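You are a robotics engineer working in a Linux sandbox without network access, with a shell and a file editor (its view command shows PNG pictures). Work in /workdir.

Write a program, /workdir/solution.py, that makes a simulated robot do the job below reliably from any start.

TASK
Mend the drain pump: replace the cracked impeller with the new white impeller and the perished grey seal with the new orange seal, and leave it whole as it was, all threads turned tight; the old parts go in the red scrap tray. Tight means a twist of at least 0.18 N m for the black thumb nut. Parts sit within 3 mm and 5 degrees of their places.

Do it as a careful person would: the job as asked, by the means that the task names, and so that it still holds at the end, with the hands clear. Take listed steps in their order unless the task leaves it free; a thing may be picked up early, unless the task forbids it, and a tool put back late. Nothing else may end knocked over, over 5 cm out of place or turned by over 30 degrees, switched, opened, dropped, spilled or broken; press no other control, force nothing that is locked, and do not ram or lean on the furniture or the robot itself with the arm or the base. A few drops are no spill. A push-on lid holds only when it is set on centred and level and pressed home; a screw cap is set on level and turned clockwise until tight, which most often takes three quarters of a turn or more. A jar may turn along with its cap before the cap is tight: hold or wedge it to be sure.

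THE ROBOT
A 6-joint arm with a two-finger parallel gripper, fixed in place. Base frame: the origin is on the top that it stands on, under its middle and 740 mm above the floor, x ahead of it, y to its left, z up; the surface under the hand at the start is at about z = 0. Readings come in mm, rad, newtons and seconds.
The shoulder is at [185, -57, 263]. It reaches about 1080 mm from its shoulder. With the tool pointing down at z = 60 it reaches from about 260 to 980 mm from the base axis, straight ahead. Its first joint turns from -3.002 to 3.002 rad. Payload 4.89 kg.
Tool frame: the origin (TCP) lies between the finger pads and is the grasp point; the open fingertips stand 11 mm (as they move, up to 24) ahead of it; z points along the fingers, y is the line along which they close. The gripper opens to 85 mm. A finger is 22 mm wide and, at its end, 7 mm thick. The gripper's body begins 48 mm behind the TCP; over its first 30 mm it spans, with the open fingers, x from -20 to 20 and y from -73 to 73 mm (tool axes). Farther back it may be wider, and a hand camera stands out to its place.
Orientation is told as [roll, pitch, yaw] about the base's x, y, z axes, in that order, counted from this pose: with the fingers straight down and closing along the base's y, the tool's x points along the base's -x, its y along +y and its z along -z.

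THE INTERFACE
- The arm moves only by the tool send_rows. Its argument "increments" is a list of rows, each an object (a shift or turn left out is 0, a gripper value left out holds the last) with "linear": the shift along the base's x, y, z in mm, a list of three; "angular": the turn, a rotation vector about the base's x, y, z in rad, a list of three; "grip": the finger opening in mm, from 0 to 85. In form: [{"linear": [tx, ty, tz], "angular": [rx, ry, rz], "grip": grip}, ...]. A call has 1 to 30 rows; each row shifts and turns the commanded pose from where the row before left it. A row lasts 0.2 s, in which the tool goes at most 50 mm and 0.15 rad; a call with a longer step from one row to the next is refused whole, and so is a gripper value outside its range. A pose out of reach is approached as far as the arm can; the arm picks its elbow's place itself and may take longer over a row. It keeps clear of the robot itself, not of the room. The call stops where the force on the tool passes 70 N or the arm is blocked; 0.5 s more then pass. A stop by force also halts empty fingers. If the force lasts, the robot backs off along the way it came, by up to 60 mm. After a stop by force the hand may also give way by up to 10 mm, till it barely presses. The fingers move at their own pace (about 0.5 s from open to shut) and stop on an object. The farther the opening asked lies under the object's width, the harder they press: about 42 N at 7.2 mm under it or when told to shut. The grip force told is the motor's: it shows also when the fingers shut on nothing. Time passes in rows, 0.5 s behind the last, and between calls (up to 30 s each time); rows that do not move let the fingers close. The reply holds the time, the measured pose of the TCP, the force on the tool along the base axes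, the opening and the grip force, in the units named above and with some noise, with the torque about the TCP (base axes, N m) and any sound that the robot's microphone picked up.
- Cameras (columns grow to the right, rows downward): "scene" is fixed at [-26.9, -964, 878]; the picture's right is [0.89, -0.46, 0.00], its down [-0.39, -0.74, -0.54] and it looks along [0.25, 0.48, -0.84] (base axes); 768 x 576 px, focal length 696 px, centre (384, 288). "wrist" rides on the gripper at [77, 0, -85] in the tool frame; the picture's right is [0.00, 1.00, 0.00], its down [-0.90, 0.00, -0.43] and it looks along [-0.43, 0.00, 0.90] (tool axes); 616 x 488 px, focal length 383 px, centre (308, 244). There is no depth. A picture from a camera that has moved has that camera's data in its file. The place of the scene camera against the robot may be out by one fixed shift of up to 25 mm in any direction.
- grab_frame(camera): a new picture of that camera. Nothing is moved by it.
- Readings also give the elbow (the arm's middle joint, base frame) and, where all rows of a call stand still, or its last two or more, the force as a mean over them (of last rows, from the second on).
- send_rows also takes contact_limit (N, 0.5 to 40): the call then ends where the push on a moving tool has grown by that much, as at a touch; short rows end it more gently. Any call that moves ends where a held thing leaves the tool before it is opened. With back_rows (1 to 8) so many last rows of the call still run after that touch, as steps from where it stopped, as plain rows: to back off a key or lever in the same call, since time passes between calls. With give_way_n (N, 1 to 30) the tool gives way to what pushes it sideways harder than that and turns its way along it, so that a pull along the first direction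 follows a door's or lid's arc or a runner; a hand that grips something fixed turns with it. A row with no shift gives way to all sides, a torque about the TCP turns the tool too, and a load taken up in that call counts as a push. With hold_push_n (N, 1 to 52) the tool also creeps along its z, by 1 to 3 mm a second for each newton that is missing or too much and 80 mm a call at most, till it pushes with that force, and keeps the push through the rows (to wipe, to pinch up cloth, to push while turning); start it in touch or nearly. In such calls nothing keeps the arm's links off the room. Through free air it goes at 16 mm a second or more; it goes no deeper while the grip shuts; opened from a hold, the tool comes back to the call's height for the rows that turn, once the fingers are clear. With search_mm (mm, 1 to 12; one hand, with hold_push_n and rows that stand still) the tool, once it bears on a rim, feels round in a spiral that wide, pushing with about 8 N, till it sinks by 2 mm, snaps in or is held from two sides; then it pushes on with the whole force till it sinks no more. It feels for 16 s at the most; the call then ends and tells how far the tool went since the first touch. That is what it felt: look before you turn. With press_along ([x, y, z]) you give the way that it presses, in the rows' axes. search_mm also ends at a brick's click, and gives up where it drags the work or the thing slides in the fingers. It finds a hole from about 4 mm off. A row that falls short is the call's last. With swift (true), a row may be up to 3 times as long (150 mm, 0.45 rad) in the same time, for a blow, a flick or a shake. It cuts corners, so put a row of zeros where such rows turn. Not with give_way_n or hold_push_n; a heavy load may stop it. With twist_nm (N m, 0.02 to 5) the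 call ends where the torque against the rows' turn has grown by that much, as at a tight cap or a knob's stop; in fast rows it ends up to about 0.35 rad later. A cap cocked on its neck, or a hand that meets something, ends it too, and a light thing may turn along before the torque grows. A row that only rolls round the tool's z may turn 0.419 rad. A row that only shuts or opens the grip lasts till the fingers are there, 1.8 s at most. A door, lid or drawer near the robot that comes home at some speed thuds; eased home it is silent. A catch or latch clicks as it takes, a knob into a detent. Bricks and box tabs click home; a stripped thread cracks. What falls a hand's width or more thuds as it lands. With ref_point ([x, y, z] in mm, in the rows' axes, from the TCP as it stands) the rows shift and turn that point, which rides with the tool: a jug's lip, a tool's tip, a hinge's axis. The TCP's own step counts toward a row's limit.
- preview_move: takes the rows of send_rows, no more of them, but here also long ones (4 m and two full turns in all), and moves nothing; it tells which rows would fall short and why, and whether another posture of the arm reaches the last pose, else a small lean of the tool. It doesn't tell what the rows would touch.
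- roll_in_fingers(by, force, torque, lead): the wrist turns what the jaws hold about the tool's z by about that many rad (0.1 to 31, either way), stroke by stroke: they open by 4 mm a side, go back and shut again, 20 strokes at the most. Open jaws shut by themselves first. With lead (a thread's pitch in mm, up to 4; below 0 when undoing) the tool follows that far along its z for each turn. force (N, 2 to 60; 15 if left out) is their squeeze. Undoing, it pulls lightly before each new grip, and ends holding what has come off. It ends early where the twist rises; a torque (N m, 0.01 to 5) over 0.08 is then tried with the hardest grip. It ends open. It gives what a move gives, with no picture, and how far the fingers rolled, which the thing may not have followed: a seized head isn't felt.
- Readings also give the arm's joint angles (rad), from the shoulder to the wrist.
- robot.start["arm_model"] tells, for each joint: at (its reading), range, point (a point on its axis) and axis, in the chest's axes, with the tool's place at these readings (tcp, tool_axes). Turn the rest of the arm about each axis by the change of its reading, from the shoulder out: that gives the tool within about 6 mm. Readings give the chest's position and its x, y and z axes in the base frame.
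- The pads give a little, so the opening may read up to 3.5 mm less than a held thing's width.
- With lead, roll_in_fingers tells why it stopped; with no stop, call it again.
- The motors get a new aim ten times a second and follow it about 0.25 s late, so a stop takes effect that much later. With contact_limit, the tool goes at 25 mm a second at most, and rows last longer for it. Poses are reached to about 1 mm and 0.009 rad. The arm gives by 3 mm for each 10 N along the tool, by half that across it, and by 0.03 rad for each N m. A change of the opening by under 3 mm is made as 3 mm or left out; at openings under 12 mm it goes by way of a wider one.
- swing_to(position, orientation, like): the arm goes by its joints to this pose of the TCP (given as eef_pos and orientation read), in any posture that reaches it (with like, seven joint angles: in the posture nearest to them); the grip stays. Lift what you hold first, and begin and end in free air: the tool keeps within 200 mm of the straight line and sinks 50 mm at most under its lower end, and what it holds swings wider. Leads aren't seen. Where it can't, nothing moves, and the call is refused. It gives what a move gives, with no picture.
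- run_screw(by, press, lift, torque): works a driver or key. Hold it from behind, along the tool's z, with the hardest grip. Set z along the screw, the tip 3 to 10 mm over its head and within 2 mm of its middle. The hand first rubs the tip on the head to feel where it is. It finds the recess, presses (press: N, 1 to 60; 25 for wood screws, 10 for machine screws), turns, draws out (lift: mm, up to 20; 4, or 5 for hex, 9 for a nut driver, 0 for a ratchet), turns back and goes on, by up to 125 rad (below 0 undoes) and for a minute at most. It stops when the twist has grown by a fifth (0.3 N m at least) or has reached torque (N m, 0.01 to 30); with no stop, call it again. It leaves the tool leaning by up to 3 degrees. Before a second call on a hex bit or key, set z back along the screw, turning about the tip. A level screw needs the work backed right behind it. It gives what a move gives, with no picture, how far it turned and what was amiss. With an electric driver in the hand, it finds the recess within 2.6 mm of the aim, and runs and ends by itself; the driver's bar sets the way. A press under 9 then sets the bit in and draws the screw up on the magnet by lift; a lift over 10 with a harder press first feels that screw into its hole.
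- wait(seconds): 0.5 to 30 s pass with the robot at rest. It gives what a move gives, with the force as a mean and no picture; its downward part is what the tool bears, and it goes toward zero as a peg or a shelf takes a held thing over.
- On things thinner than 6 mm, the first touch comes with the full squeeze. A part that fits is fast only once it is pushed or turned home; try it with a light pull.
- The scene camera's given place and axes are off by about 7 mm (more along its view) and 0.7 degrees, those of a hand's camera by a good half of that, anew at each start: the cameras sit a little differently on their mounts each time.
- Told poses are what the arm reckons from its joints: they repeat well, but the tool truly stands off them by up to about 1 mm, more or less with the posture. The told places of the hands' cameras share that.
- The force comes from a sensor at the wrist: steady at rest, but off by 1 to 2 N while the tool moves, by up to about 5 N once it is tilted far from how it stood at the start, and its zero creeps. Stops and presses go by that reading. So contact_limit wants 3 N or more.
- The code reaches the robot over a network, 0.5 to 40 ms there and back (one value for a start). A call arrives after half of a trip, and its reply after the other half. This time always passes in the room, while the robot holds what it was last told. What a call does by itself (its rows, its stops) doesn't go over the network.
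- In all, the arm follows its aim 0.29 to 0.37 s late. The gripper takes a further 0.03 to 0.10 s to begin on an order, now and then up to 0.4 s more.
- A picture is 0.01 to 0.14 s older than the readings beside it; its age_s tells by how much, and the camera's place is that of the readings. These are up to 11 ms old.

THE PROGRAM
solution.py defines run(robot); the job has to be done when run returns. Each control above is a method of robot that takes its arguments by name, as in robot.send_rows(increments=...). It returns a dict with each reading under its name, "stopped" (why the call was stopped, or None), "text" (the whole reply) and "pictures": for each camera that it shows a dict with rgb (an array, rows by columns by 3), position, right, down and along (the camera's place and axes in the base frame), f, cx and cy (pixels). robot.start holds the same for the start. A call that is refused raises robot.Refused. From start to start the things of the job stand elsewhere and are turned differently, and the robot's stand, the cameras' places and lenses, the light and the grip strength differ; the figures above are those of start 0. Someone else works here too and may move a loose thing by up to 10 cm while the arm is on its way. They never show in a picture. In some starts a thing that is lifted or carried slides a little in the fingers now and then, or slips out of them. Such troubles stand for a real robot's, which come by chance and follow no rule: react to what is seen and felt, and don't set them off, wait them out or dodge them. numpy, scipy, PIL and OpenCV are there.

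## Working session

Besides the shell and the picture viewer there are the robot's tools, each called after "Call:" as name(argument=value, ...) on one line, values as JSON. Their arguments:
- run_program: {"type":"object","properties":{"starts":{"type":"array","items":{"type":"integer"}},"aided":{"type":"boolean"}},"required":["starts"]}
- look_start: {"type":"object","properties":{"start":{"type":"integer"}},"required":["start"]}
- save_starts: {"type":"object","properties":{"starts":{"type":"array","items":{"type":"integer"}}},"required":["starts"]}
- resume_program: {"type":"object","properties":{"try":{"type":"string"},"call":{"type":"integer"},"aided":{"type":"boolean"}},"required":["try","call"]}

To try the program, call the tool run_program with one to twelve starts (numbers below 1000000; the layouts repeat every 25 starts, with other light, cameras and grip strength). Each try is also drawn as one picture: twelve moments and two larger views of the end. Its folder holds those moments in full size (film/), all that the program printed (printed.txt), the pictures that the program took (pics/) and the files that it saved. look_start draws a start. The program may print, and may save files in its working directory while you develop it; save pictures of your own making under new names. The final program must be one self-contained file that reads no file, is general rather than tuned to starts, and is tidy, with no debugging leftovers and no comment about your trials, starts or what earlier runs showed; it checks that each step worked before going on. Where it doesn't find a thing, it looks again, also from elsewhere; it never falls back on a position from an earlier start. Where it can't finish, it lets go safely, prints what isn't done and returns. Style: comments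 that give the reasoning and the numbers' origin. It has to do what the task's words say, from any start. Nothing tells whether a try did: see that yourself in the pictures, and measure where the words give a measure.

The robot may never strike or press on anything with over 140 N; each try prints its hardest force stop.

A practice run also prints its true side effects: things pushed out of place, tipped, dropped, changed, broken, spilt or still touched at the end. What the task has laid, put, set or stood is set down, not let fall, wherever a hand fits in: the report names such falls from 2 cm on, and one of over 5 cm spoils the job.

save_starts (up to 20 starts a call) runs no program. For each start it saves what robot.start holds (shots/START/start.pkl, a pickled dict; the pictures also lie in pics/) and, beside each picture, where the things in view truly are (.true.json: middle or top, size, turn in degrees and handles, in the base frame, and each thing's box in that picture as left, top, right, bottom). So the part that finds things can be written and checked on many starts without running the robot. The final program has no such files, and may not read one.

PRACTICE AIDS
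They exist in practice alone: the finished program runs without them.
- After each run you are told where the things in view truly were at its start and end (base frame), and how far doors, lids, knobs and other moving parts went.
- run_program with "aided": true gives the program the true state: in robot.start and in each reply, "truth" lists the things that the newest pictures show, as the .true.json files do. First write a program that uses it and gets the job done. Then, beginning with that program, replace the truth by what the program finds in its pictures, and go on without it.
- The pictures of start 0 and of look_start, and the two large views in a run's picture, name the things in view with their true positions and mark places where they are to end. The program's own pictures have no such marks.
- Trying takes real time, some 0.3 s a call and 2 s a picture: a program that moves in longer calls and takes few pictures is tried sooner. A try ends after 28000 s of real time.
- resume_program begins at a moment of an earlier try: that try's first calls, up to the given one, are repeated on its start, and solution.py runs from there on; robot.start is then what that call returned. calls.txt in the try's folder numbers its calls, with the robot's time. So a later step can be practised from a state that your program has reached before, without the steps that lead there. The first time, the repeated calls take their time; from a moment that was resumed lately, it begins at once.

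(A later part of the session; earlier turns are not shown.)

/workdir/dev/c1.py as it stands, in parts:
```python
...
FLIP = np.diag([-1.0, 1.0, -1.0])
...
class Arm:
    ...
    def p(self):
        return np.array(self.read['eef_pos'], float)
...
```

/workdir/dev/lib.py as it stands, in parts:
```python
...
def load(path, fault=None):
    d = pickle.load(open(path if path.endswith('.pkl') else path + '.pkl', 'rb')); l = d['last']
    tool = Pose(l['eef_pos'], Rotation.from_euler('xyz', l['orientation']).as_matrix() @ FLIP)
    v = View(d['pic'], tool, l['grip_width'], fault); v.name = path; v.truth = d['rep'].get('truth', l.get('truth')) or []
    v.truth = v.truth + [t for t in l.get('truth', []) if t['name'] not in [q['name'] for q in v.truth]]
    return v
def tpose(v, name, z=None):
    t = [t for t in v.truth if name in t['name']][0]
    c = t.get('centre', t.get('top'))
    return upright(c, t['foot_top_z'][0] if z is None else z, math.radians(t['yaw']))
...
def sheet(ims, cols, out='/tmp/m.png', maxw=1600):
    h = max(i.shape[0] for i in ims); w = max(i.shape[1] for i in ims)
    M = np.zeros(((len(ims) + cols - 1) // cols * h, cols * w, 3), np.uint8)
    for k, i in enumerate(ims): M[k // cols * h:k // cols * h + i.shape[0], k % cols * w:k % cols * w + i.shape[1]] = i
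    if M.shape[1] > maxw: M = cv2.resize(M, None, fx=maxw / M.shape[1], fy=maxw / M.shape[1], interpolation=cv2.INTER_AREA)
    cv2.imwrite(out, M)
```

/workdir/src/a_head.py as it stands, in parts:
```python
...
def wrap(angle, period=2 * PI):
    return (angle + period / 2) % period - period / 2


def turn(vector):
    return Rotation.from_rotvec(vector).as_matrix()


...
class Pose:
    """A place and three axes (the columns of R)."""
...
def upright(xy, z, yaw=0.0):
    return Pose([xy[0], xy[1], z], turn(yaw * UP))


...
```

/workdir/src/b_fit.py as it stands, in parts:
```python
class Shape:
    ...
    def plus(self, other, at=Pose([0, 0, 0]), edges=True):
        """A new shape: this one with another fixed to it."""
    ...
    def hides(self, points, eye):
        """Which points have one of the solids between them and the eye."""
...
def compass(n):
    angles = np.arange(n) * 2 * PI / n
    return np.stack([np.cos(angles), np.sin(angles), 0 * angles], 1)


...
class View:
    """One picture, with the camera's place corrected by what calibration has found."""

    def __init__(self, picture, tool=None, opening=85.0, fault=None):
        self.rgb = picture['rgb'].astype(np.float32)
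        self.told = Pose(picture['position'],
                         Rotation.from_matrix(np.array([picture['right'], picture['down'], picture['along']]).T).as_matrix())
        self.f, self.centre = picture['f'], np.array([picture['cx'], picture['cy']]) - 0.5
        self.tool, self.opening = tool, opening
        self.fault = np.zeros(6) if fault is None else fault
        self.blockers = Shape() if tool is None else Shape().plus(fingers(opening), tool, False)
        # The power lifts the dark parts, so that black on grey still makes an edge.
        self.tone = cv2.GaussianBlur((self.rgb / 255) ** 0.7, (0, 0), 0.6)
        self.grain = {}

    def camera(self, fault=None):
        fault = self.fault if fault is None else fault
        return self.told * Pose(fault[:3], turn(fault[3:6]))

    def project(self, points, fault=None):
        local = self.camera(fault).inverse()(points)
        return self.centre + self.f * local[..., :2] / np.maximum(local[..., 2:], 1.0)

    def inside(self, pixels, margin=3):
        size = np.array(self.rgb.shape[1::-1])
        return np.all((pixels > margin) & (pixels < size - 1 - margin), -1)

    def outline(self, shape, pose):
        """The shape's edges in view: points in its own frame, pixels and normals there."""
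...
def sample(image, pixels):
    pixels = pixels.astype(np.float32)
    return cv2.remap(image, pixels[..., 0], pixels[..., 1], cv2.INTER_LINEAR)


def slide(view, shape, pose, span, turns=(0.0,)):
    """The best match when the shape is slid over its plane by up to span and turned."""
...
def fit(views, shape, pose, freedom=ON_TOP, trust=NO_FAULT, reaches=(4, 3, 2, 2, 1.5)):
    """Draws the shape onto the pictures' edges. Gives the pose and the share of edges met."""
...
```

View /tmp/m.png

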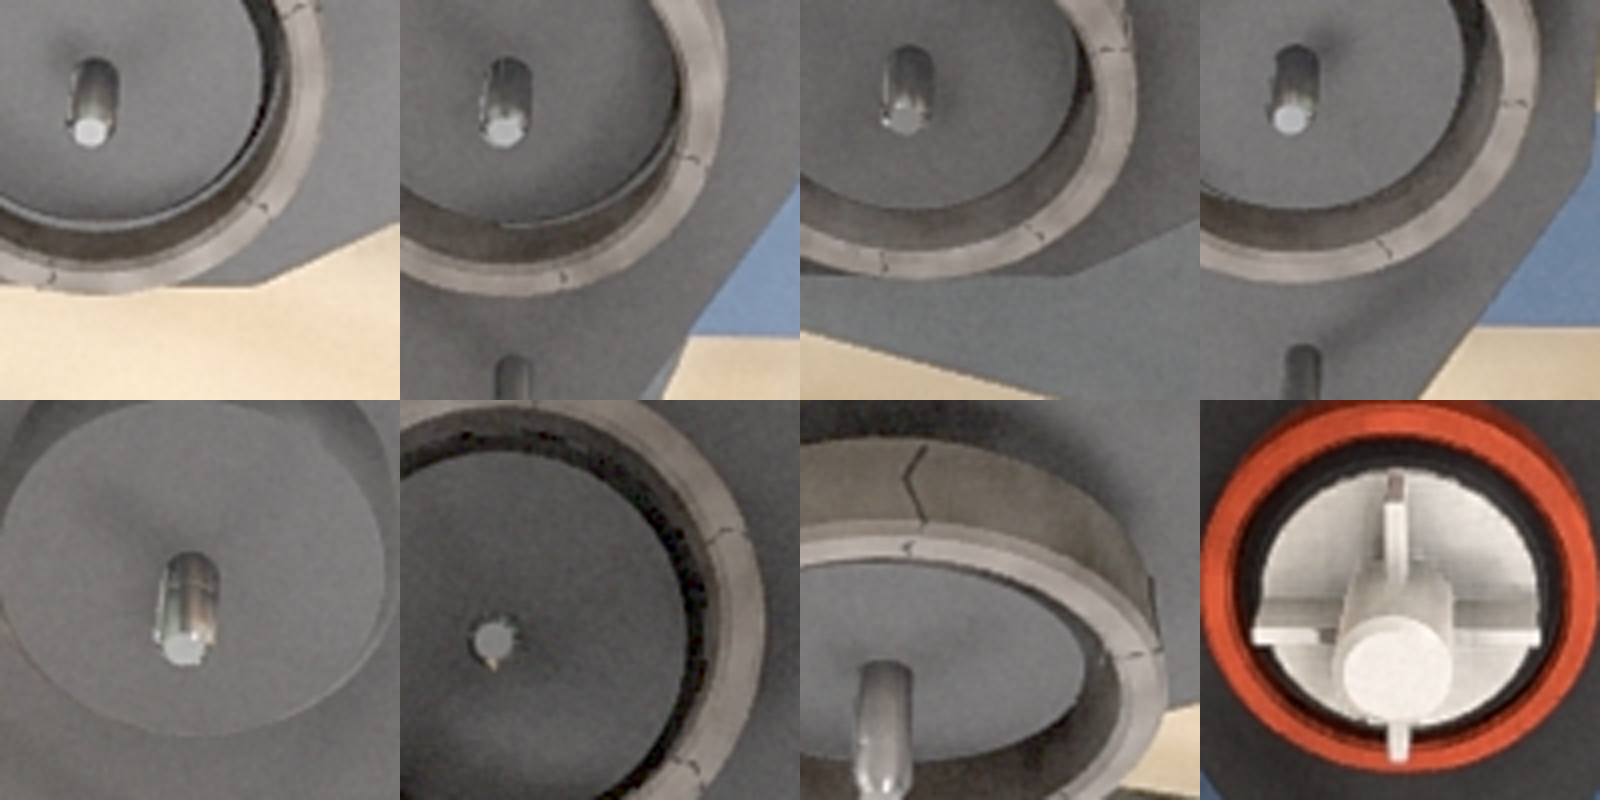

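```bash
cd /workdir; cat > src/d_search.py <<'E'


def tints(rgb):
    """Red over green and green over blue, as shares of the whole light, and the brightness."""
    r, g, b = np.moveaxis(rgb, -1, 0)
    whole = r + g + b + 1
    return (r - g) / whole, (g - b) / whole, whole / 3


# Colours only point out where to try a shape, so their bounds are wide enough for any cast.
def is_wood(rg, gb, light):
    return (rg > -0.005) & (rg < 0.1) & (gb > 0.04) & (gb < 0.17) & (rg + gb > 0.065) & (light > 75)


def is_green(rg, gb, light):
    return (rg < -0.035) & (gb > 0.005) & (light > 30)


def is_blue(rg, gb, light):
    return (rg + gb < -0.12) & (gb < -0.045) & (light > 25)


def is_red(rg, gb, light):
    return (rg > 0.13) & (gb < 0.05) & (light > 35)


def is_orange(rg, gb, light):
    return (rg > 0.13) & (gb > 0.03) & (light > 35)


def is_pale(rg, gb, light):
    return (rg > -0.03) & (rg < 0.05) & (np.abs(gb) < 0.035) & (light > 95)


def is_dark(rg, gb, light):
    return (np.abs(rg) < 0.07) & (np.abs(gb) < 0.07) & (light < 105)


class Part:
    """A kind of thing: its shape, colour, radius, height and the turn after which it repeats."""

    def __init__(self, name, shape, colour, radius, height, period=0.0):
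        self.name, self.shape, self.colour = name, shape, colour
        self.radius, self.height, self.period = radius, height, period

    def turns(self):
        """Every turn worth trying: a step moves the rim by some 6 mm."""
        count = max(1, round(self.period * self.radius / 6))
        return np.arange(count) * self.period / count


class Chart:
    """A square grid on the table, seen from above."""

    def __init__(self, middle, reach, cell):
        steps = np.arange(-reach, reach + cell, cell)
        self.xy = np.stack(np.meshgrid(middle[0] + steps, middle[1] + steps, indexing='ij'), -1)
        self.cell = cell

    def paint(self, view, colour, z):
        """Which cells, at this height, show this colour in the view."""
        mask = colour(*tints(cv2.GaussianBlur(view.rgb, (0, 0), 0.8))).astype(np.float32)
        return sample(mask, view.project(np.dstack([self.xy, np.full(self.xy.shape[:2], z)])))

    def blur(self, layer, mm):
        return cv2.GaussianBlur(layer.astype(np.float32), (0, 0), mm / self.cell)

    def opened(self, mask, mm):
        """The mask without what is narrower than this."""
        size = round(mm / self.cell) | 1
        brush = cv2.getStructuringElement(cv2.MORPH_ELLIPSE, (size, size))
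        return cv2.morphologyEx(mask.astype(np.uint8), cv2.MORPH_OPEN, brush) > 0

    def depth(self, mask):
        """How far each cell lies inside the mask, in mm; below 0 outside it."""
        inner, outer = (cv2.distanceTransform(m.astype(np.uint8), cv2.DIST_L2, 5) for m in (mask, ~mask))
        return (inner - outer) * self.cell

    def at(self, layer, xy):
        index = np.round((np.asarray(xy)[..., :2] - self.xy[0, 0]) / self.cell).astype(int)
        index = np.clip(index, 0, len(layer) - 1)
        return layer[index[..., 0], index[..., 1]]

    def away(self, xy):
        return np.linalg.norm(self.xy - np.asarray(xy)[:2], axis=-1)

    def peaks(self, layer, least, apart, count):
        layer, found = layer.copy(), []
        while len(found) < count and layer.max() > least:
            found.append(self.xy.reshape(-1, 2)[layer.argmax()])
            layer[self.away(found[-1]) < apart] = least
        return found


def board_guess(view, hub):
    """Where, in the arm's reach, a view from afar shows the most wood."""
    chart = Chart(hub, 1000, 8)
    wood = chart.paint(view, is_wood, BOARD) + 2 * chart.paint(view, is_blue, BOARD) * (
        chart.blur(chart.paint(view, is_wood, BOARD), 50) > 0.2)
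    r = chart.away(hub)
    return chart.peaks(chart.blur(wood, 130) * ((r > 380) & (r < 760)), 0.1, 350, 2)


class Ground:
    """What pictures from above tell of the work top around a place."""

    def __init__(self, views, middle):
        chart = self.chart = Chart(middle, 560, 4)
        wood, green, red = (np.max([chart.paint(view, colour, BOARD) for view in views], 0) > 0.5
                            for colour in (is_wood, is_green, is_red))
        # The pump and the mat may cut the board's wood in pieces; other wood lies beyond the green.
        _, pieces = cv2.connectedComponents(chart.opened(wood, 24).astype(np.uint8))
        near = np.unique(pieces[(chart.away(middle) < 170) & (pieces > 0)])
        board = np.zeros(wood.shape, np.uint8)
        if len(near):
            cv2.fillConvexPoly(board, cv2.convexHull(cv2.findNonZero(np.isin(pieces, near).astype(np.uint8))), 1)
        self.board = chart.depth(board > 0)
        self.bare = chart.depth(~chart.opened(~wood, 8) & (board > 0))
        # All that isn't board, table or tray (the leaflet, the robot's foot) counts as tall.
        self.room = chart.depth(~chart.opened(~((board > 0) | green | red), 44))


def sightings(view, part, chart, allowed, height=None):
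    """The places where the part's colour stands out and its shape fits, the best first."""
    z = BOARD if height is None else height
    paint = chart.paint(view, part.colour, z + part.height / 2)
    standing_out = (chart.blur(paint, 0.6 * part.radius) - chart.blur(paint, 1.5 * part.radius)) * allowed
    found = []
    for xy in chart.peaks(standing_out, 0.03, 1.5 * part.radius, 5):
        score, pose = slide(view, part.shape, upright(xy, z), 10 + 0.3 * part.radius, part.turns())
        pose, share = fit([view], part.shape, pose)
        found.append((share, score, pose))
    return sorted(found, key=lambda f: -f[0])
E
cat > dev/t5.py <<'E'
exec(open('/workdir/dev/lib.py').read())
import time
ims=[]
for i in range(25):
    s=pickle.load(open(f'/workdir/shots/{i}/start.pkl','rb'))
    t={q['name']:q for q in json.load(open(f'/workdir/shots/{i}/pics/000_scene.true.json'))['things']}
    v=View(s['pictures']['scene'])
    g=board_guess(v,np.array([60,0.]))
    print(i,[int(np.linalg.norm(q-t['pump motor']['centre'][:2])) for q in g],end='; ')
    T=tints(cv2.GaussianBlur(v.rgb,(0,0),0.8))
    im=(v.rgb[:,:,::-1]*0.4).astype(np.uint8)
    for f,c in ((is_wood,(120,200,240)),(is_green,(0,160,0)),(is_blue,(255,80,0)),(is_red,(0,0,255))): im[f(*T)]=c
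    ims.append(im)
sheet(ims,5)
E
python3 dev/t5.py
```

```text
0 [154, 218]; 1 [110, 272]; 2 [280]; 3 [136, 216]; 4 [118, 233]; 5 [90, 276]; 6 [113, 252]; 7 [164, 280]; 8 [185, 170]; 9 [244, 789]; 10 [178, 270]; 11 [133, 224]; 12 [121, 739]; 13 [103, 249]; 14 [156]; 15 [216, 190]; 16 [189, 169]; 17 [141, 212]; 18 [118, 235]; 19 [223, 162]; 20 [98, 271]; 21 [444, 129]; 22 [154, 708]; 23 [144, 697]; 24 [99, 256]; 
```

View /tmp/m.png

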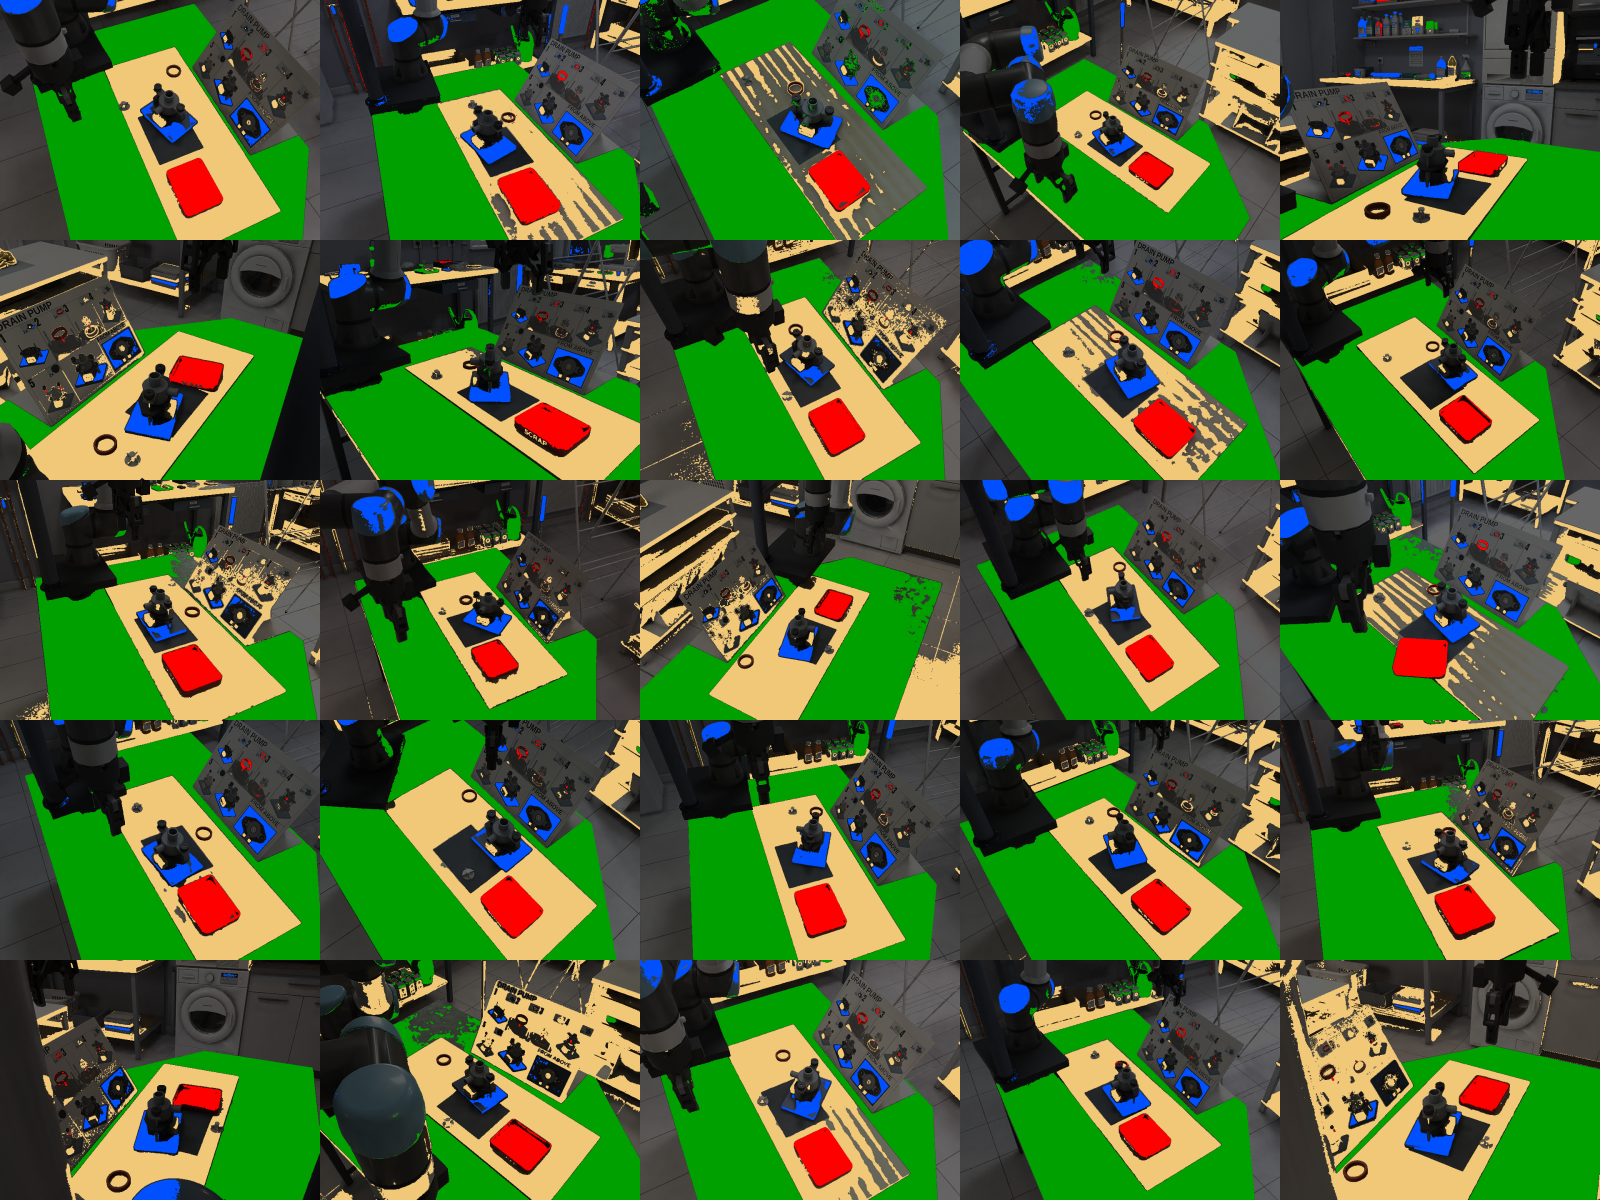

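```bash
cd /workdir; cat > dev/t6.py <<'E'
exec(open('/workdir/dev/lib.py').read())
def patch(v,P,r=1):
    px=v.project(np.array(P,float)); ok=v.inside(px,4)
    if v.tool is not None: ok&=~v.blockers.hides(np.array(P,float),v.camera().p)
    if ok.sum()<1: return None
    return np.median(sample(cv2.GaussianBlur(v.rgb,(0,0),0.8),px[ok][None])[0],0)
rows={}
for i in range(25):
    s=pickle.load(open(f'/workdir/shots/{i}/start.pkl','rb'))
    t={}
    for c in ('scene','wrist'): t.update({q['name']:q for q in json.load(open(f'/workdir/shots/{i}/pics/000_{c}.true.json'))['things']})
    for c in ('scene','wrist'):
        tool=Pose(s['eef_pos'],FLIP) if c=='wrist' else None
        v=View(s['pictures'][c],tool,85)
        im=cv2.GaussianBlur(v.rgb,(0,0),0.8); T=tints(im)
        g=np.median(im[is_green(*T)],0)
        d={'green':g}
        w=(T[0]+T[1]>0.03)&(T[0]<0.1)&(T[0]>-0.03)&(T[2]>90)&(T[1]>0.03)
        ch=Chart(t['pump motor']['centre'],130,4); P=np.dstack([ch.xy,np.full(ch.xy.shape[:2],9)]).reshape(-1,3)
        px=v.project(P); px=px[v.inside(px)].astype(int)
        col=im[px[:,1],px[:,0]][w[px[:,1],px[:,0]]]
        if len(col)>30: d['wood']=np.median(col,0)
        b=(T[0]+T[1]<-0.07)&(T[1]<-0.03); col=im[px[:,1],px[:,0]][b[px[:,1],px[:,0]]]
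        if len(col)>30: d['blue']=np.median(col,0)
        d['tray']=patch(v,np.array(t['tray']['top'])+20*compass(8))
        if c=='wrist':
            d['finger']=np.median(np.vstack([im[400:470,20:90].reshape(-1,3),im[400:470,530:600].reshape(-1,3)]),0)
        rows[i,c]=d
for c in ('scene','wrist'):
  for k in ('green','wood','blue','tray','finger'):
    A=np.array([rows[i,c][k] for i in range(25) if rows[i,c].get(k) is not None]); 
    if not len(A): continue
    G=np.array([rows[i,c]['green'] for i in range(25) if rows[i,c].get(k) is not None])
    ref=np.median(G/G.sum(1,keepdims=True),0); B=A*ref/(G/G.sum(1,keepdims=True))
    f=lambda X:' '.join('%.3f..%.3f'%(q.min(),q.max()) for q in tints(X)[:2])+' L %d..%d'%(tints(X)[2].min(),tints(X)[2].max())
    print(c,k,len(A),'raw',f(A),'| wb',f(B),'ref',ref)
E
python3 dev/t6.py
```

```text
scene green 25 raw -0.110..-0.060 0.024..0.091 L 86..142 | wb -0.074..-0.074 0.057..0.058 L 86..142 ref [0.3  0.38 0.32]
scene wood 25 raw -0.003..0.070 0.043..0.093 L 136..219 | wb 0.031..0.060 0.062..0.076 L 136..221 ref [0.3  0.38 0.32]
scene blue 25 raw -0.097..-0.043 -0.127..-0.052 L 44..107 | wb -0.098..-0.028 -0.143..-0.023 L 45..107 ref [0.3  0.38 0.32]
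scene tray 25 raw 0.181..0.448 -0.022..0.034 L 81..163 | wb 0.204..0.432 -0.001..0.018 L 80..165 ref [0.3  0.38 0.32]
wrist green 25 raw -0.092..-0.056 0.024..0.083 L 86..152 | wb -0.075..-0.074 0.061..0.062 L 86..152 ref [0.3  0.38 0.32]
wrist wood 24 raw 0.019..0.061 0.047..0.090 L 120..229 | wb 0.031..0.064 0.061..0.089 L 120..231 ref [0.3  0.38 0.32]
wrist blue 23 raw -0.089..-0.038 -0.130..-0.056 L 57..117 | wb -0.090..-0.035 -0.112..-0.024 L 57..118 ref [0.3  0.38 0.32]
wrist tray 19 raw 0.225..0.434 -0.021..0.028 L 84..175 | wb 0.251..0.430 0.002..0.041 L 84..178 ref [0.3  0.38 0.32]
wrist finger 25 raw -0.017..0.043 -0.018..0.063 L 19..48 | wb 0.001..0.046 -0.006..0.064 L 19..48 ref [0.3  0.38 0.32]
```

```bash
cd /workdir; python3 - <<'E'
import re
s=open('src/d_search.py').read()
s=s.replace('''# Colours only point out''','''def white_balance(rgb):
    """Gains that undo a camera's colour cast, by the table's green."""
    pixels = cv2.GaussianBlur(rgb.astype(np.float32), (0, 0), 1.5).reshape(-1, 3)
    green = pixels[is_green(*tints(pixels))]
    if len(green) < 2000:
        return np.ones(3, np.float32)
    mean = np.median(green, 0)
    return (TABLE_GREEN * mean.sum() / mean).astype(np.float32)


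TABLE_GREEN = np.array([0.301, 0.379, 0.320])  # its shares of red, green and blue in white light


# Colours only point out''')
s=s.replace("(rg > -0.005) & (rg < 0.1) & (gb > 0.04) & (gb < 0.17) & (rg + gb > 0.065) & (light > 75)","(rg > 0) & (rg < 0.11) & (gb > 0.035) & (gb < 0.15) & (rg + gb > 0.068) & (light > 70)")
s=s.replace("(rg + gb < -0.12) & (gb < -0.045) & (light > 25)","(rg + gb < -0.08) & (gb < -0.03) & (light > 25)")
s=s.replace("colour(*tints(cv2.GaussianBlur(view.rgb, (0, 0), 0.8)))","colour(*tints(cv2.GaussianBlur(view.rgb * view.gains, (0, 0), 0.8)))")
open('src/d_search.py','w').write(s)
s=open('src/b_fit.py').read()
s=s.replace("def __init__(self, picture, tool=None, opening=85.0, fault=None):","def __init__(self, picture, tool=None, opening=85.0, fault=None, gains=1.0):")
s=s.replace("self.tool, self.opening = tool, opening","self.tool, self.gains = tool, gains")
open('src/b_fit.py','w').write(s)
s=open('dev/t5.py').read()
s=s.replace("v=View(s['pictures']['scene'])","v=View(s['pictures']['scene']); v.gains=white_balance(v.rgb)").replace("GaussianBlur(v.rgb,","GaussianBlur(v.rgb*v.gains,")
open('dev/t5.py','w').write(s)
E
python3 dev/t5.py
```

```text
0 [132, 241]; 1 [97, 730]; 2 [199, 159]; 3 [128, 224]; 4 [110, 241]; 5 [84, 276]; 6 [155, 325]; 7 [72, 731]; 8 [182, 170]; 9 [236, 789]; 10 [120, 242]; 11 [133, 224]; 12 [135, 865]; 13 [95, 257]; 14 [181, 170]; 15 [209, 192]; 16 [189, 169]; 17 [133, 219]; 18 [118, 235]; 19 [208, 145]; 20 [109, 278]; 21 [119, 237]; 22 [154, 714]; 23 [134, 699]; 24 [73, 287]; 
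```

View /tmp/m.png

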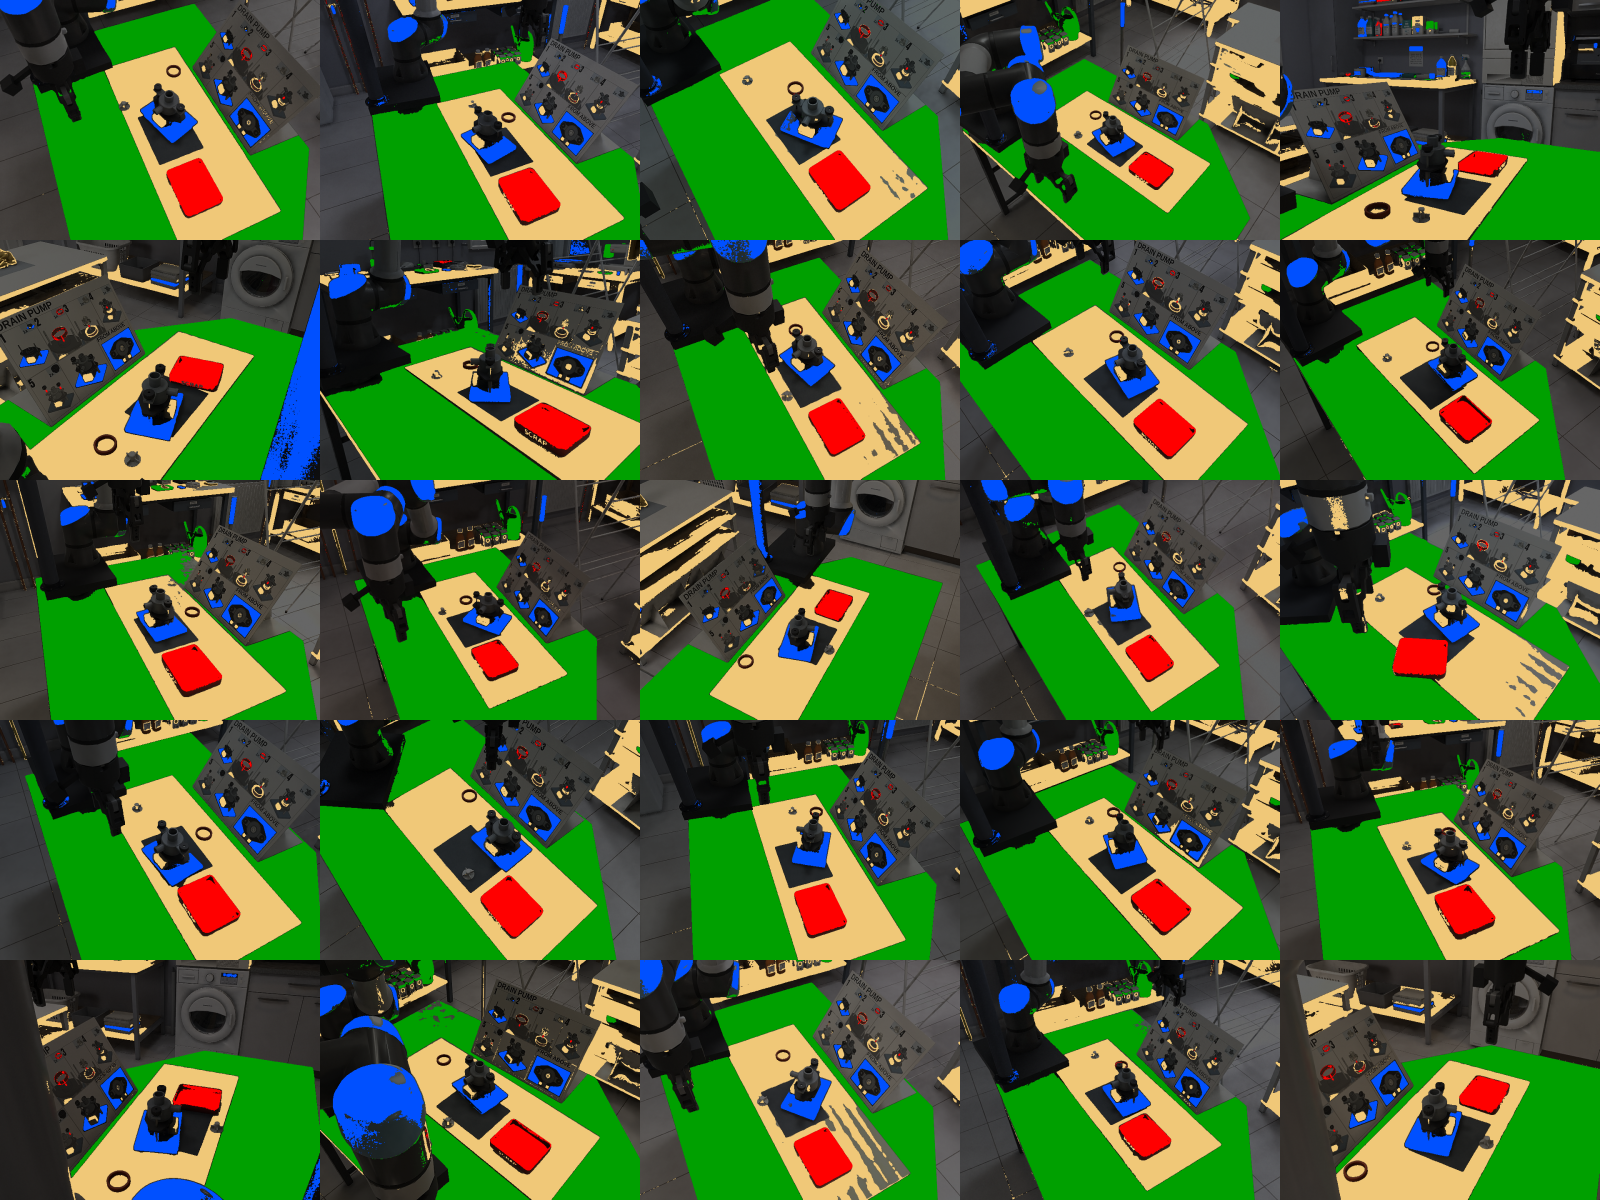

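```bash
cd /workdir; python3 - <<'E'
s=open('src/d_search.py').read()
s=s.replace('''    return (rg > 0) & (rg < 0.11) & (gb > 0.035) & (gb < 0.15) & (rg + gb > 0.068) & (light > 70)''',
'''    yellow = np.interp(light, (190, 235), (0.068, 0.035))  # glare washes it out
    return (rg > -0.003) & (rg < 0.11) & (gb > yellow / 2) & (gb < 0.15) & (rg + gb > yellow) & (light > 70)''')
open('src/d_search.py','w').write(s)
E
cat > dev/t7.py <<'E'
exec(open('/workdir/dev/lib.py').read())
import time
F=pickle.load(open('/workdir/dev/faults.pkl','rb'))
WHOLE=MOTOR.plus(CHAMBER,Pose([0,0,75])).plus(NUT,Pose([54,0,117])).plus(NUT,Pose([-54,0,117]))
PUMP=Part('pump',WHOLE,is_blue,75,46,2*PI)
parts=[(Part('seal',SEAL,is_orange,28,12),'orange'),(Part('imp',IMPELLER,is_pale,19,24,PI/2),'new white'),(Part('tray',TRAY,is_red,70,28,PI),'tray')]
ims=[]
for st in (1,4,6,12,14,22):
    v=load(f'/workdir/runs/017_start{st}/over'); g=v.gains=white_balance(v.rgb)
    P=tpose(v,'motor',0)
    t0=time.time(); ch=Chart(P.p+[100,50,0],450,5)
    S=sightings(v,PUMP,ch,1,0)
    print(st,'pump %.1fs'%(time.time()-t0),[(round(a,2),round(float(b),2),int(np.linalg.norm(p.p-P.p)),int(np.degrees(wrap(p.yaw-P.yaw)))) for a,b,p in S])
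    v.fault=F[st]
    vs=[v]+[load(f'/workdir/runs/017_start{st}/cal{k}',F[st]) for k in range(4)]
    for q in vs: q.gains=g
    t0=time.time(); G=Ground(vs,P.p); print('ground %.1f'%(time.time()-t0))
    ims.append(np.dstack([np.clip(G.bare*3,0,255),np.clip(G.board*2,0,100)+(G.board>0)*50,np.clip(G.room,0,255)]).astype(np.uint8))
    for part,name in parts:
        T=tpose(v,name,9); t0=time.time()
        S=sightings(v,part,G.chart,(G.room>0)&(G.chart.away(P.p)>70))
        print('  ',part.name,'%.1fs'%(time.time()-t0),[(round(a,2),round(float(b),2),int(np.linalg.norm(p.p-T.p))) for a,b,p in S])
sheet([cv2.resize(i,None,fx=1.8,fy=1.8) for i in ims],3)
E
python3 dev/t7.py
```

```text
1 pump 14.8s [(0.86, 0.24, 6, 0), (0.37, 0.21, 345, -124), (0.34, 0.16, 272, -179), (0.29, 0.24, 261, 167), (0.27, 0.18, 53, -177)]
ground 0.2
   seal 0.3s [(0.97, 0.89, 0), (0.97, 0.89, 0), (0.28, 0.26, 320), (0.2, 0.25, 344), (0.17, 0.29, 352)]
   imp 0.2s [(0.73, 0.37, 0), (0.14, 0.14, 212), (0.0, -1.0, 328), (0.0, -1.0, 588), (0.0, -1.0, 559)]
   tray 3.3s [(0.68, 0.85, 0), (0.42, 0.31, 132), (0.27, 0.44, 132), (0.14, 0.23, 125)]
4 pump 10.7s [(0.41, 0.15, 11, 0), (0.36, 0.16, 259, -18), (0.36, 0.17, 186, 163), (0.3, 0.18, 59, -178)]
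ground 0.2
   seal 0.2s [(0.99, 0.85, 0), (0.68, 0.69, 4), (0.42, 0.31, 401), (0.39, 0.23, 345), (0.3, 0.23, 371)]
   imp 0.1s [(0.85, 0.4, 0), (0.16, 0.1, 242), (0.0, -1.0, 222), (0.0, -1.0, 496), (0.0, -1.0, 472)]
   tray 0.9s [(0.9, 0.82, 4), (0.49, 0.28, 120)]
6 pump 10.6s [(0.49, 0.3, 327, -147), (0.39, 0.32, 424, -170), (0.33, 0.15, 19, 0), (0.33, 0.19, 269, -137), (0.3, 0.14, 53, 0)]
ground 0.2
   seal 0.2s [(0.96, 0.84, 1), (0.96, 0.81, 1), (0.56, 0.38, 399), (0.49, 0.34, 384), (0.0, -1.0, 392)]
   imp 0.2s [(0.94, 0.48, 0), (0.48, 0.11, 299), (0.3, 0.07, 474), (0.21, 0.06, 362), (0.0, -1.0, 543)]
   tray 0.9s [(0.68, 0.66, 17), (0.65, 0.48, 75)]
12 pump 8.5s [(0.3, 0.16, 24, -1), (0.29, 0.24, 221, 164), (0.27, 0.19, 256, 152), (0.22, 0.15, 47, 0)]
ground 0.2
   seal 0.3s [(0.86, 0.88, 1), (0.85, 0.87, 1), (0.28, 0.26, 391), (0.25, 0.28, 423), (0.0, -1.0, 338)]
   imp 0.3s [(0.94, 0.56, 1), (0.25, 0.13, 364), (0.13, 0.13, 183), (0.11, 0.08, 420), (0.11, 0.08, 397)]
   tray 2.4s [(0.5, 0.81, 0), (0.43, 0.35, 83), (0.33, 0.28, 133)]
14 pump 13.5s [(0.4, 0.23, 237, -173), (0.37, 0.24, 174, -170), (0.33, 0.15, 169, -168), (0.31, 0.18, 48, 0), (0.29, 0.14, 55, 179)]
ground 0.2
   seal 0.2s [(0.98, 0.9, 0), (0.71, 0.84, 3), (0.27, 0.2, 299), (0.26, 0.19, 361), (0.0, -1.0, 267)]
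   imp 0.2s [(0.83, 0.37, 0), (0.18, 0.09, 361), (0.14, 0.11, 199), (0.09, 0.1, 364), (0.0, -1.0, 733)]
   tray 4.3s [(0.88, 0.87, 0), (0.35, 0.3, 132), (0.21, 0.23, 131), (0.14, 0.13, 118), (0.14, 0.12, 115)]
22 pump 13.9s [(0.43, 0.2, 244, -131), (0.36, 0.25, 189, -126), (0.31, 0.19, 201, -127), (0.29, 0.16, 56, 0), (0.29, 0.16, 49, 1)]
ground 0.2
   seal 0.3s [(0.97, 0.88, 0), (0.79, 0.73, 4), (0.45, 0.27, 395), (0.39, 0.31, 398), (0.34, 0.13, 400)]
   imp 0.2s [(0.93, 0.46, 1), (0.25, 0.13, 210), (0.14, 0.09, 143), (0.12, 0.08, 81), (0.0, -1.0, 335)]
   tray 2.0s [(0.72, 0.84, 6), (0.55, 0.69, 557), (0.15, 0.16, 45), (0.14, 0.09, 85)]
```

View /tmp/m.png

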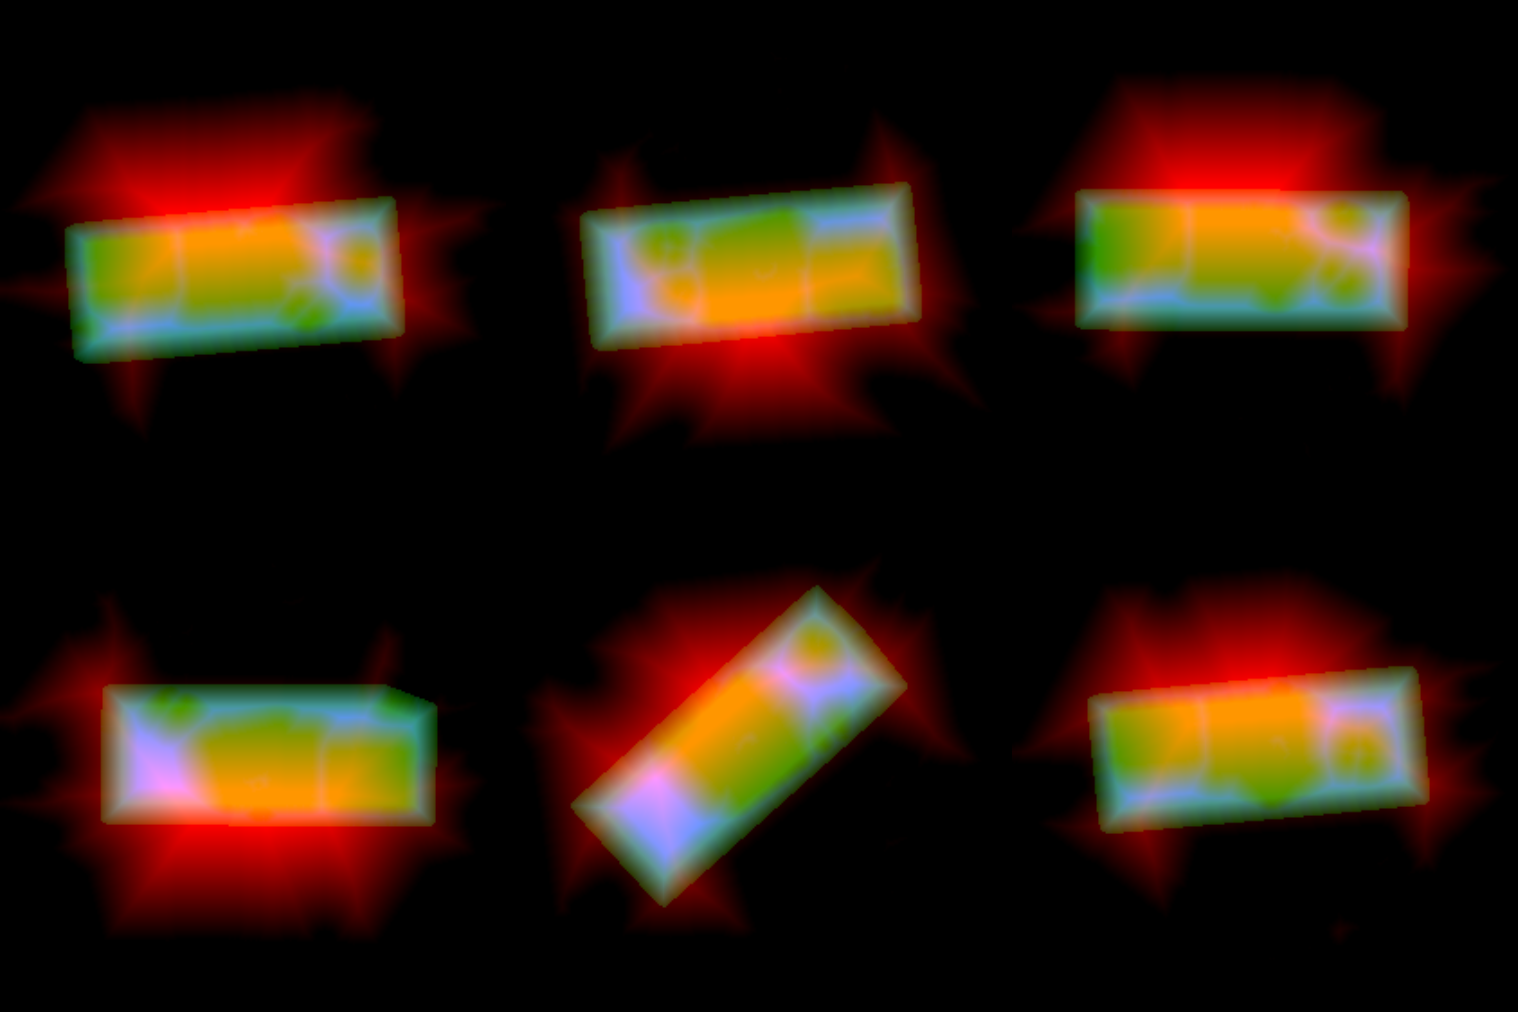

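```bash
cd /workdir; python3 - <<'E'
s=open('src/d_search.py').read()
a=s.index('class Part:'); b=s.index('class Chart:')
s=s[:a]+'''class Part:
    """A kind of thing, as the search knows it.

    Its colour covers a patch of about this size at this level over its origin, and it looks the
    same after a turn by period (0 for a round thing).
    """

    def __init__(self, name, shape, colour, size, level, period=0.0):
        self.name, self.shape, self.colour = name, shape, colour
        self.size, self.level, self.period = size, level, period
        self.radius = size[0] / 2

    def turns(self):
        """The turns to try from the patch's own; a step moves the rim by some 5 mm."""
        step = 5 / self.radius
        if self.period < PI:
            return np.arange(0, self.period + 1e-9, step)
        return np.concatenate([half + step * np.arange(-3, 4) for half in np.arange(0, self.period - 1, PI)])


'''+s[b:]
a=s.index('    def paint(self'); b=s.index('    def blur(')
s=s[:a]+'''    def paint(self, views, colour, z):
        """Which cells, at this height, show this colour in any of the views."""
        cells = np.dstack([self.xy, np.full(self.xy.shape[:2], z)])
        return np.max([sample(view.mask(colour), view.project(cells)) for view in views], 0)

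    def patches(self, layer, size):
        """How much better the layer fills a rectangle than the band round it, and at which turn."""
        band = 4 + 0.12 * size[0]
        half = math.ceil((math.hypot(*size) / 2 + band) / self.cell)
        x, y = np.mgrid[-half:half + 1, -half:half + 1] * self.cell
        angles = np.arange(18) * PI / 18 if size[0] != size[1] else np.zeros(1)
        scores = []
        for c, s in zip(np.cos(angles), np.sin(angles)):
            beyond = np.maximum(np.abs(c * x + s * y) - size[0] / 2, np.abs(c * y - s * x) - size[1] / 2)
            inner, outer = beyond <= 0, (beyond > 0) & (beyond <= band)
            scores.append(cv2.filter2D(layer, -1, (inner / inner.sum() - outer / outer.sum()).astype(np.float32)))
        return np.max(scores, 0), angles[np.argmax(scores, 0)]

'''+s[b:]
a=s.index('def board_guess'); 
s=s[:a]+'''def board_guesses(view, hub):
    """Where, in the arm's reach, a view from afar shows the most wood with blue on it."""
    chart = Chart(hub, 1000, 8)
    wood = chart.paint([view], is_wood, BOARD)
    blue = chart.paint([view], is_blue, BOARD) * (chart.blur(wood, 50) > 0.2)
    reach = (chart.away(hub) > 380) & (chart.away(hub) < 760)
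    return chart.peaks(chart.blur(wood + 4 * blue, 120) * reach, 0.1, 350, 2)


class Ground:
    """What pictures from above tell of the work top round a place on the board."""

    def __init__(self, views, middle):
        chart = self.chart = Chart(middle, 600, 4)
        wood, green, red = (chart.paint(views, colour, BOARD) > 0.5 for colour in (is_wood, is_green, is_red))
        # The pump and the mat may cut the board's wood in pieces; other wood lies far off.
        _, pieces = cv2.connectedComponents(chart.opened(wood, 24).astype(np.uint8))
        near = np.unique(pieces[(chart.away(middle) < 200) & (pieces > 0)])
        board = np.zeros(wood.shape, np.uint8)
        if len(near):
            cv2.fillConvexPoly(board, cv2.convexHull(cv2.findNonZero(np.isin(pieces, near).astype(np.uint8))), 1)
        board = board > 0
        self.board = chart.depth(board)
        self.bare = np.maximum(chart.depth(~chart.opened(~wood, 8) & board), chart.depth(~chart.opened(~green, 8) & ~board))
        # All that isn't board, table or tray (the leaflet, the robot's foot) counts as tall.
        self.room = chart.depth(~chart.opened(~(board | green | red), 44))

    def height(self, xy):
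        return BOARD if self.chart.at(self.board, xy) > -2 else 0.0


def sightings(views, part, chart, allowed, height):
    """The poses at which the part's colour stands out, with how well its shape fits, the best first.

    height tells for a place how high the part's origin would lie there.
    """
    paint = chart.paint(views, part.colour, height(chart.xy.mean((0, 1))) + part.level)
    scores, angles = chart.patches(paint, part.size)
    found = []
    for xy in chart.peaks(scores * allowed, max(0.08, 0.3 * (scores * allowed).max()), part.radius, 4):
        guess = upright(xy, height(xy), chart.at(angles, xy))
        view = max(views, key=lambda v: len(v.outline(part.shape, guess)[0]))
        _, pose = slide(view, part.shape, guess, 10 + 0.15 * part.radius, part.turns())
        pose, share = fit([view], part.shape, pose)
        found.append((share, pose))
    return sorted(found, key=lambda f: -f[0])
'''
open('src/d_search.py','w').write(s)
s=open('src/b_fit.py').read()
s=s.replace('''    def inside(self, pixels''','''    def mask(self, colour):
        return colour(*tints(cv2.GaussianBlur(self.rgb * self.gains, (0, 0), 0.8))).astype(np.float32)

    def inside(self, pixels''')
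open('src/b_fit.py','w').write(s)
E
cat > dev/t7.py <<'E'
exec(open('/workdir/dev/lib.py').read())
import time
F=pickle.load(open('/workdir/dev/faults.pkl','rb'))
WHOLE=MOTOR.plus(CHAMBER,Pose([0,0,75])).plus(NUT,Pose([54,0,117])).plus(NUT,Pose([-54,0,117]))
PUMP=Part('pump',WHOLE,is_blue,(170,120),23,2*PI)
parts=[(Part('seal',SEAL,is_orange,(54,54),10),'orange'),(Part('imp',IMPELLER,is_pale,(34,34),6,PI/2),'new white'),(Part('tray',TRAY,is_red,(150,120),25,PI),'tray')]
for st in (1,4,6,12,14,22):
    v=load(f'/workdir/runs/017_start{st}/over'); g=v.gains=white_balance(v.rgb)
    P=tpose(v,'motor',0)
    t0=time.time(); G=Ground([v],P.p+[100,50,0])
    S=sightings([v],PUMP,G.chart,G.board>0,lambda xy:0)
    print(st,'pump %.1fs'%(time.time()-t0),[(round(a,2),int(np.linalg.norm(p.p-P.p)),int(np.degrees(wrap(p.yaw-P.yaw)))) for a,p in S])
    v.fault=F[st]
    vs=[v]+[load(f'/workdir/runs/017_start{st}/cal{k}',F[st]) for k in range(4)]
    for q in vs: q.gains=g
    t0=time.time(); G=Ground(vs,P.p)
    for part,name in parts:
        T=tpose(v,name,9); t0=time.time()
        S=sightings([v],part,G.chart,(G.room>0)&(G.chart.away(P.p)>70),G.height)
        print('  ',part.name,'%.1fs'%(time.time()-t0),[(round(a,2),int(np.linalg.norm(p.p-T.p))) for a,p in S])
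for i in range(25):
    s=pickle.load(open(f'/workdir/shots/{i}/start.pkl','rb'))
    t={q['name']:q for q in json.load(open(f'/workdir/shots/{i}/pics/000_scene.true.json'))['things']}
    v=View(s['pictures']['scene']); v.gains=white_balance(v.rgb)
    print(i,[int(np.linalg.norm(q-t['pump motor']['centre'][:2])) for q in board_guesses(v,np.array([60,0.]))],end='; ')
E
python3 dev/t7.py
```

```text
1 pump 2.4s [(0.87, 6, 0), (0.39, 310, -14), (0.31, 308, -115), (0.2, 66, -66)]
   seal 0.3s [(0.97, 0), (0.61, 5), (0.43, 8), (0.2, 350)]
   imp 0.2s [(0.73, 0), (0.19, 376), (0.14, 212), (0.0, 336)]
   tray 0.6s [(0.68, 0), (0.22, 54), (0.18, 56)]
4 pump 2.4s [(0.9, 7, 0), (0.27, 133, -117), (0.26, 109, 6), (0.25, 101, 179)]
   seal 0.3s [(0.99, 0), (0.6, 8), (0.56, 8), (0.36, 373)]
   imp 0.2s [(0.85, 0), (0.17, 243), (0.0, 227), (0.0, 504)]
   tray 0.6s [(0.9, 4), (0.5, 67), (0.19, 49)]
6 pump 2.3s [(0.85, 7, 0), (0.31, 252, -77), (0.23, 59, 2), (0.12, 109, -165)]
   seal 0.2s [(0.96, 1), (0.53, 399), (0.45, 398), (0.35, 384)]
   imp 0.2s [(0.94, 0), (0.4, 324), (0.39, 307), (0.34, 309)]
   tray 0.6s [(0.66, 0), (0.27, 58), (0.21, 55), (0.16, 52)]
12 pump 2.3s [(0.81, 3, 0), (0.2, 111, -8), (0.15, 89, 170), (0.14, 61, 73)]
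   seal 0.2s [(0.86, 1), (0.25, 423), (0.24, 420)]
   imp 0.2s [(0.93, 1), (0.34, 56), (0.13, 183), (0.0, 435)]
   tray 0.5s [(0.51, 0), (0.19, 55)]
14 pump 2.2s [(0.87, 5, 0), (0.24, 98, 178), (0.22, 142, -84), (0.16, 108, 7)]
   seal 0.2s [(0.98, 0), (0.56, 7), (0.51, 7), (0.0, 264)]
   imp 0.3s [(0.82, 0), (0.4, 389), (0.18, 361), (0.06, 289)]
   tray 0.4s [(0.88, 0)]
22 pump 2.1s [(0.9, 7, 0), (0.2, 86, -176), (0.17, 96, -93), (0.13, 105, -103)]
   seal 0.2s [(0.97, 0), (0.45, 401), (0.34, 396), (0.19, 342)]
   imp 0.2s [(0.93, 1), (0.36, 566), (0.29, 210), (0.14, 143)]
   tray 0.7s [(0.71, 6), (0.29, 62), (0.17, 49)]
0 [78, 280]; 1 [68, 730]; 2 [24, 355]; 3 [21, 803]; 4 [82, 280]; 5 [72, 282]; 6 [176, 335]; 7 [69, 731]; 8 [166, 186]; 9 [229, 135]; 10 [31, 326]; 11 [40, 633]; 12 [103, 874]; 13 [47, 305]; 14 [139, 355]; 15 [63, 370]; 16 [189, 167]; 17 [53, 649]; 18 [94, 669]; 19 [15, 343]; 20 [111, 286]; 21 [113, 238]; 22 [28, 721]; 23 [52, 705]; 24 [65, 292]; 
```

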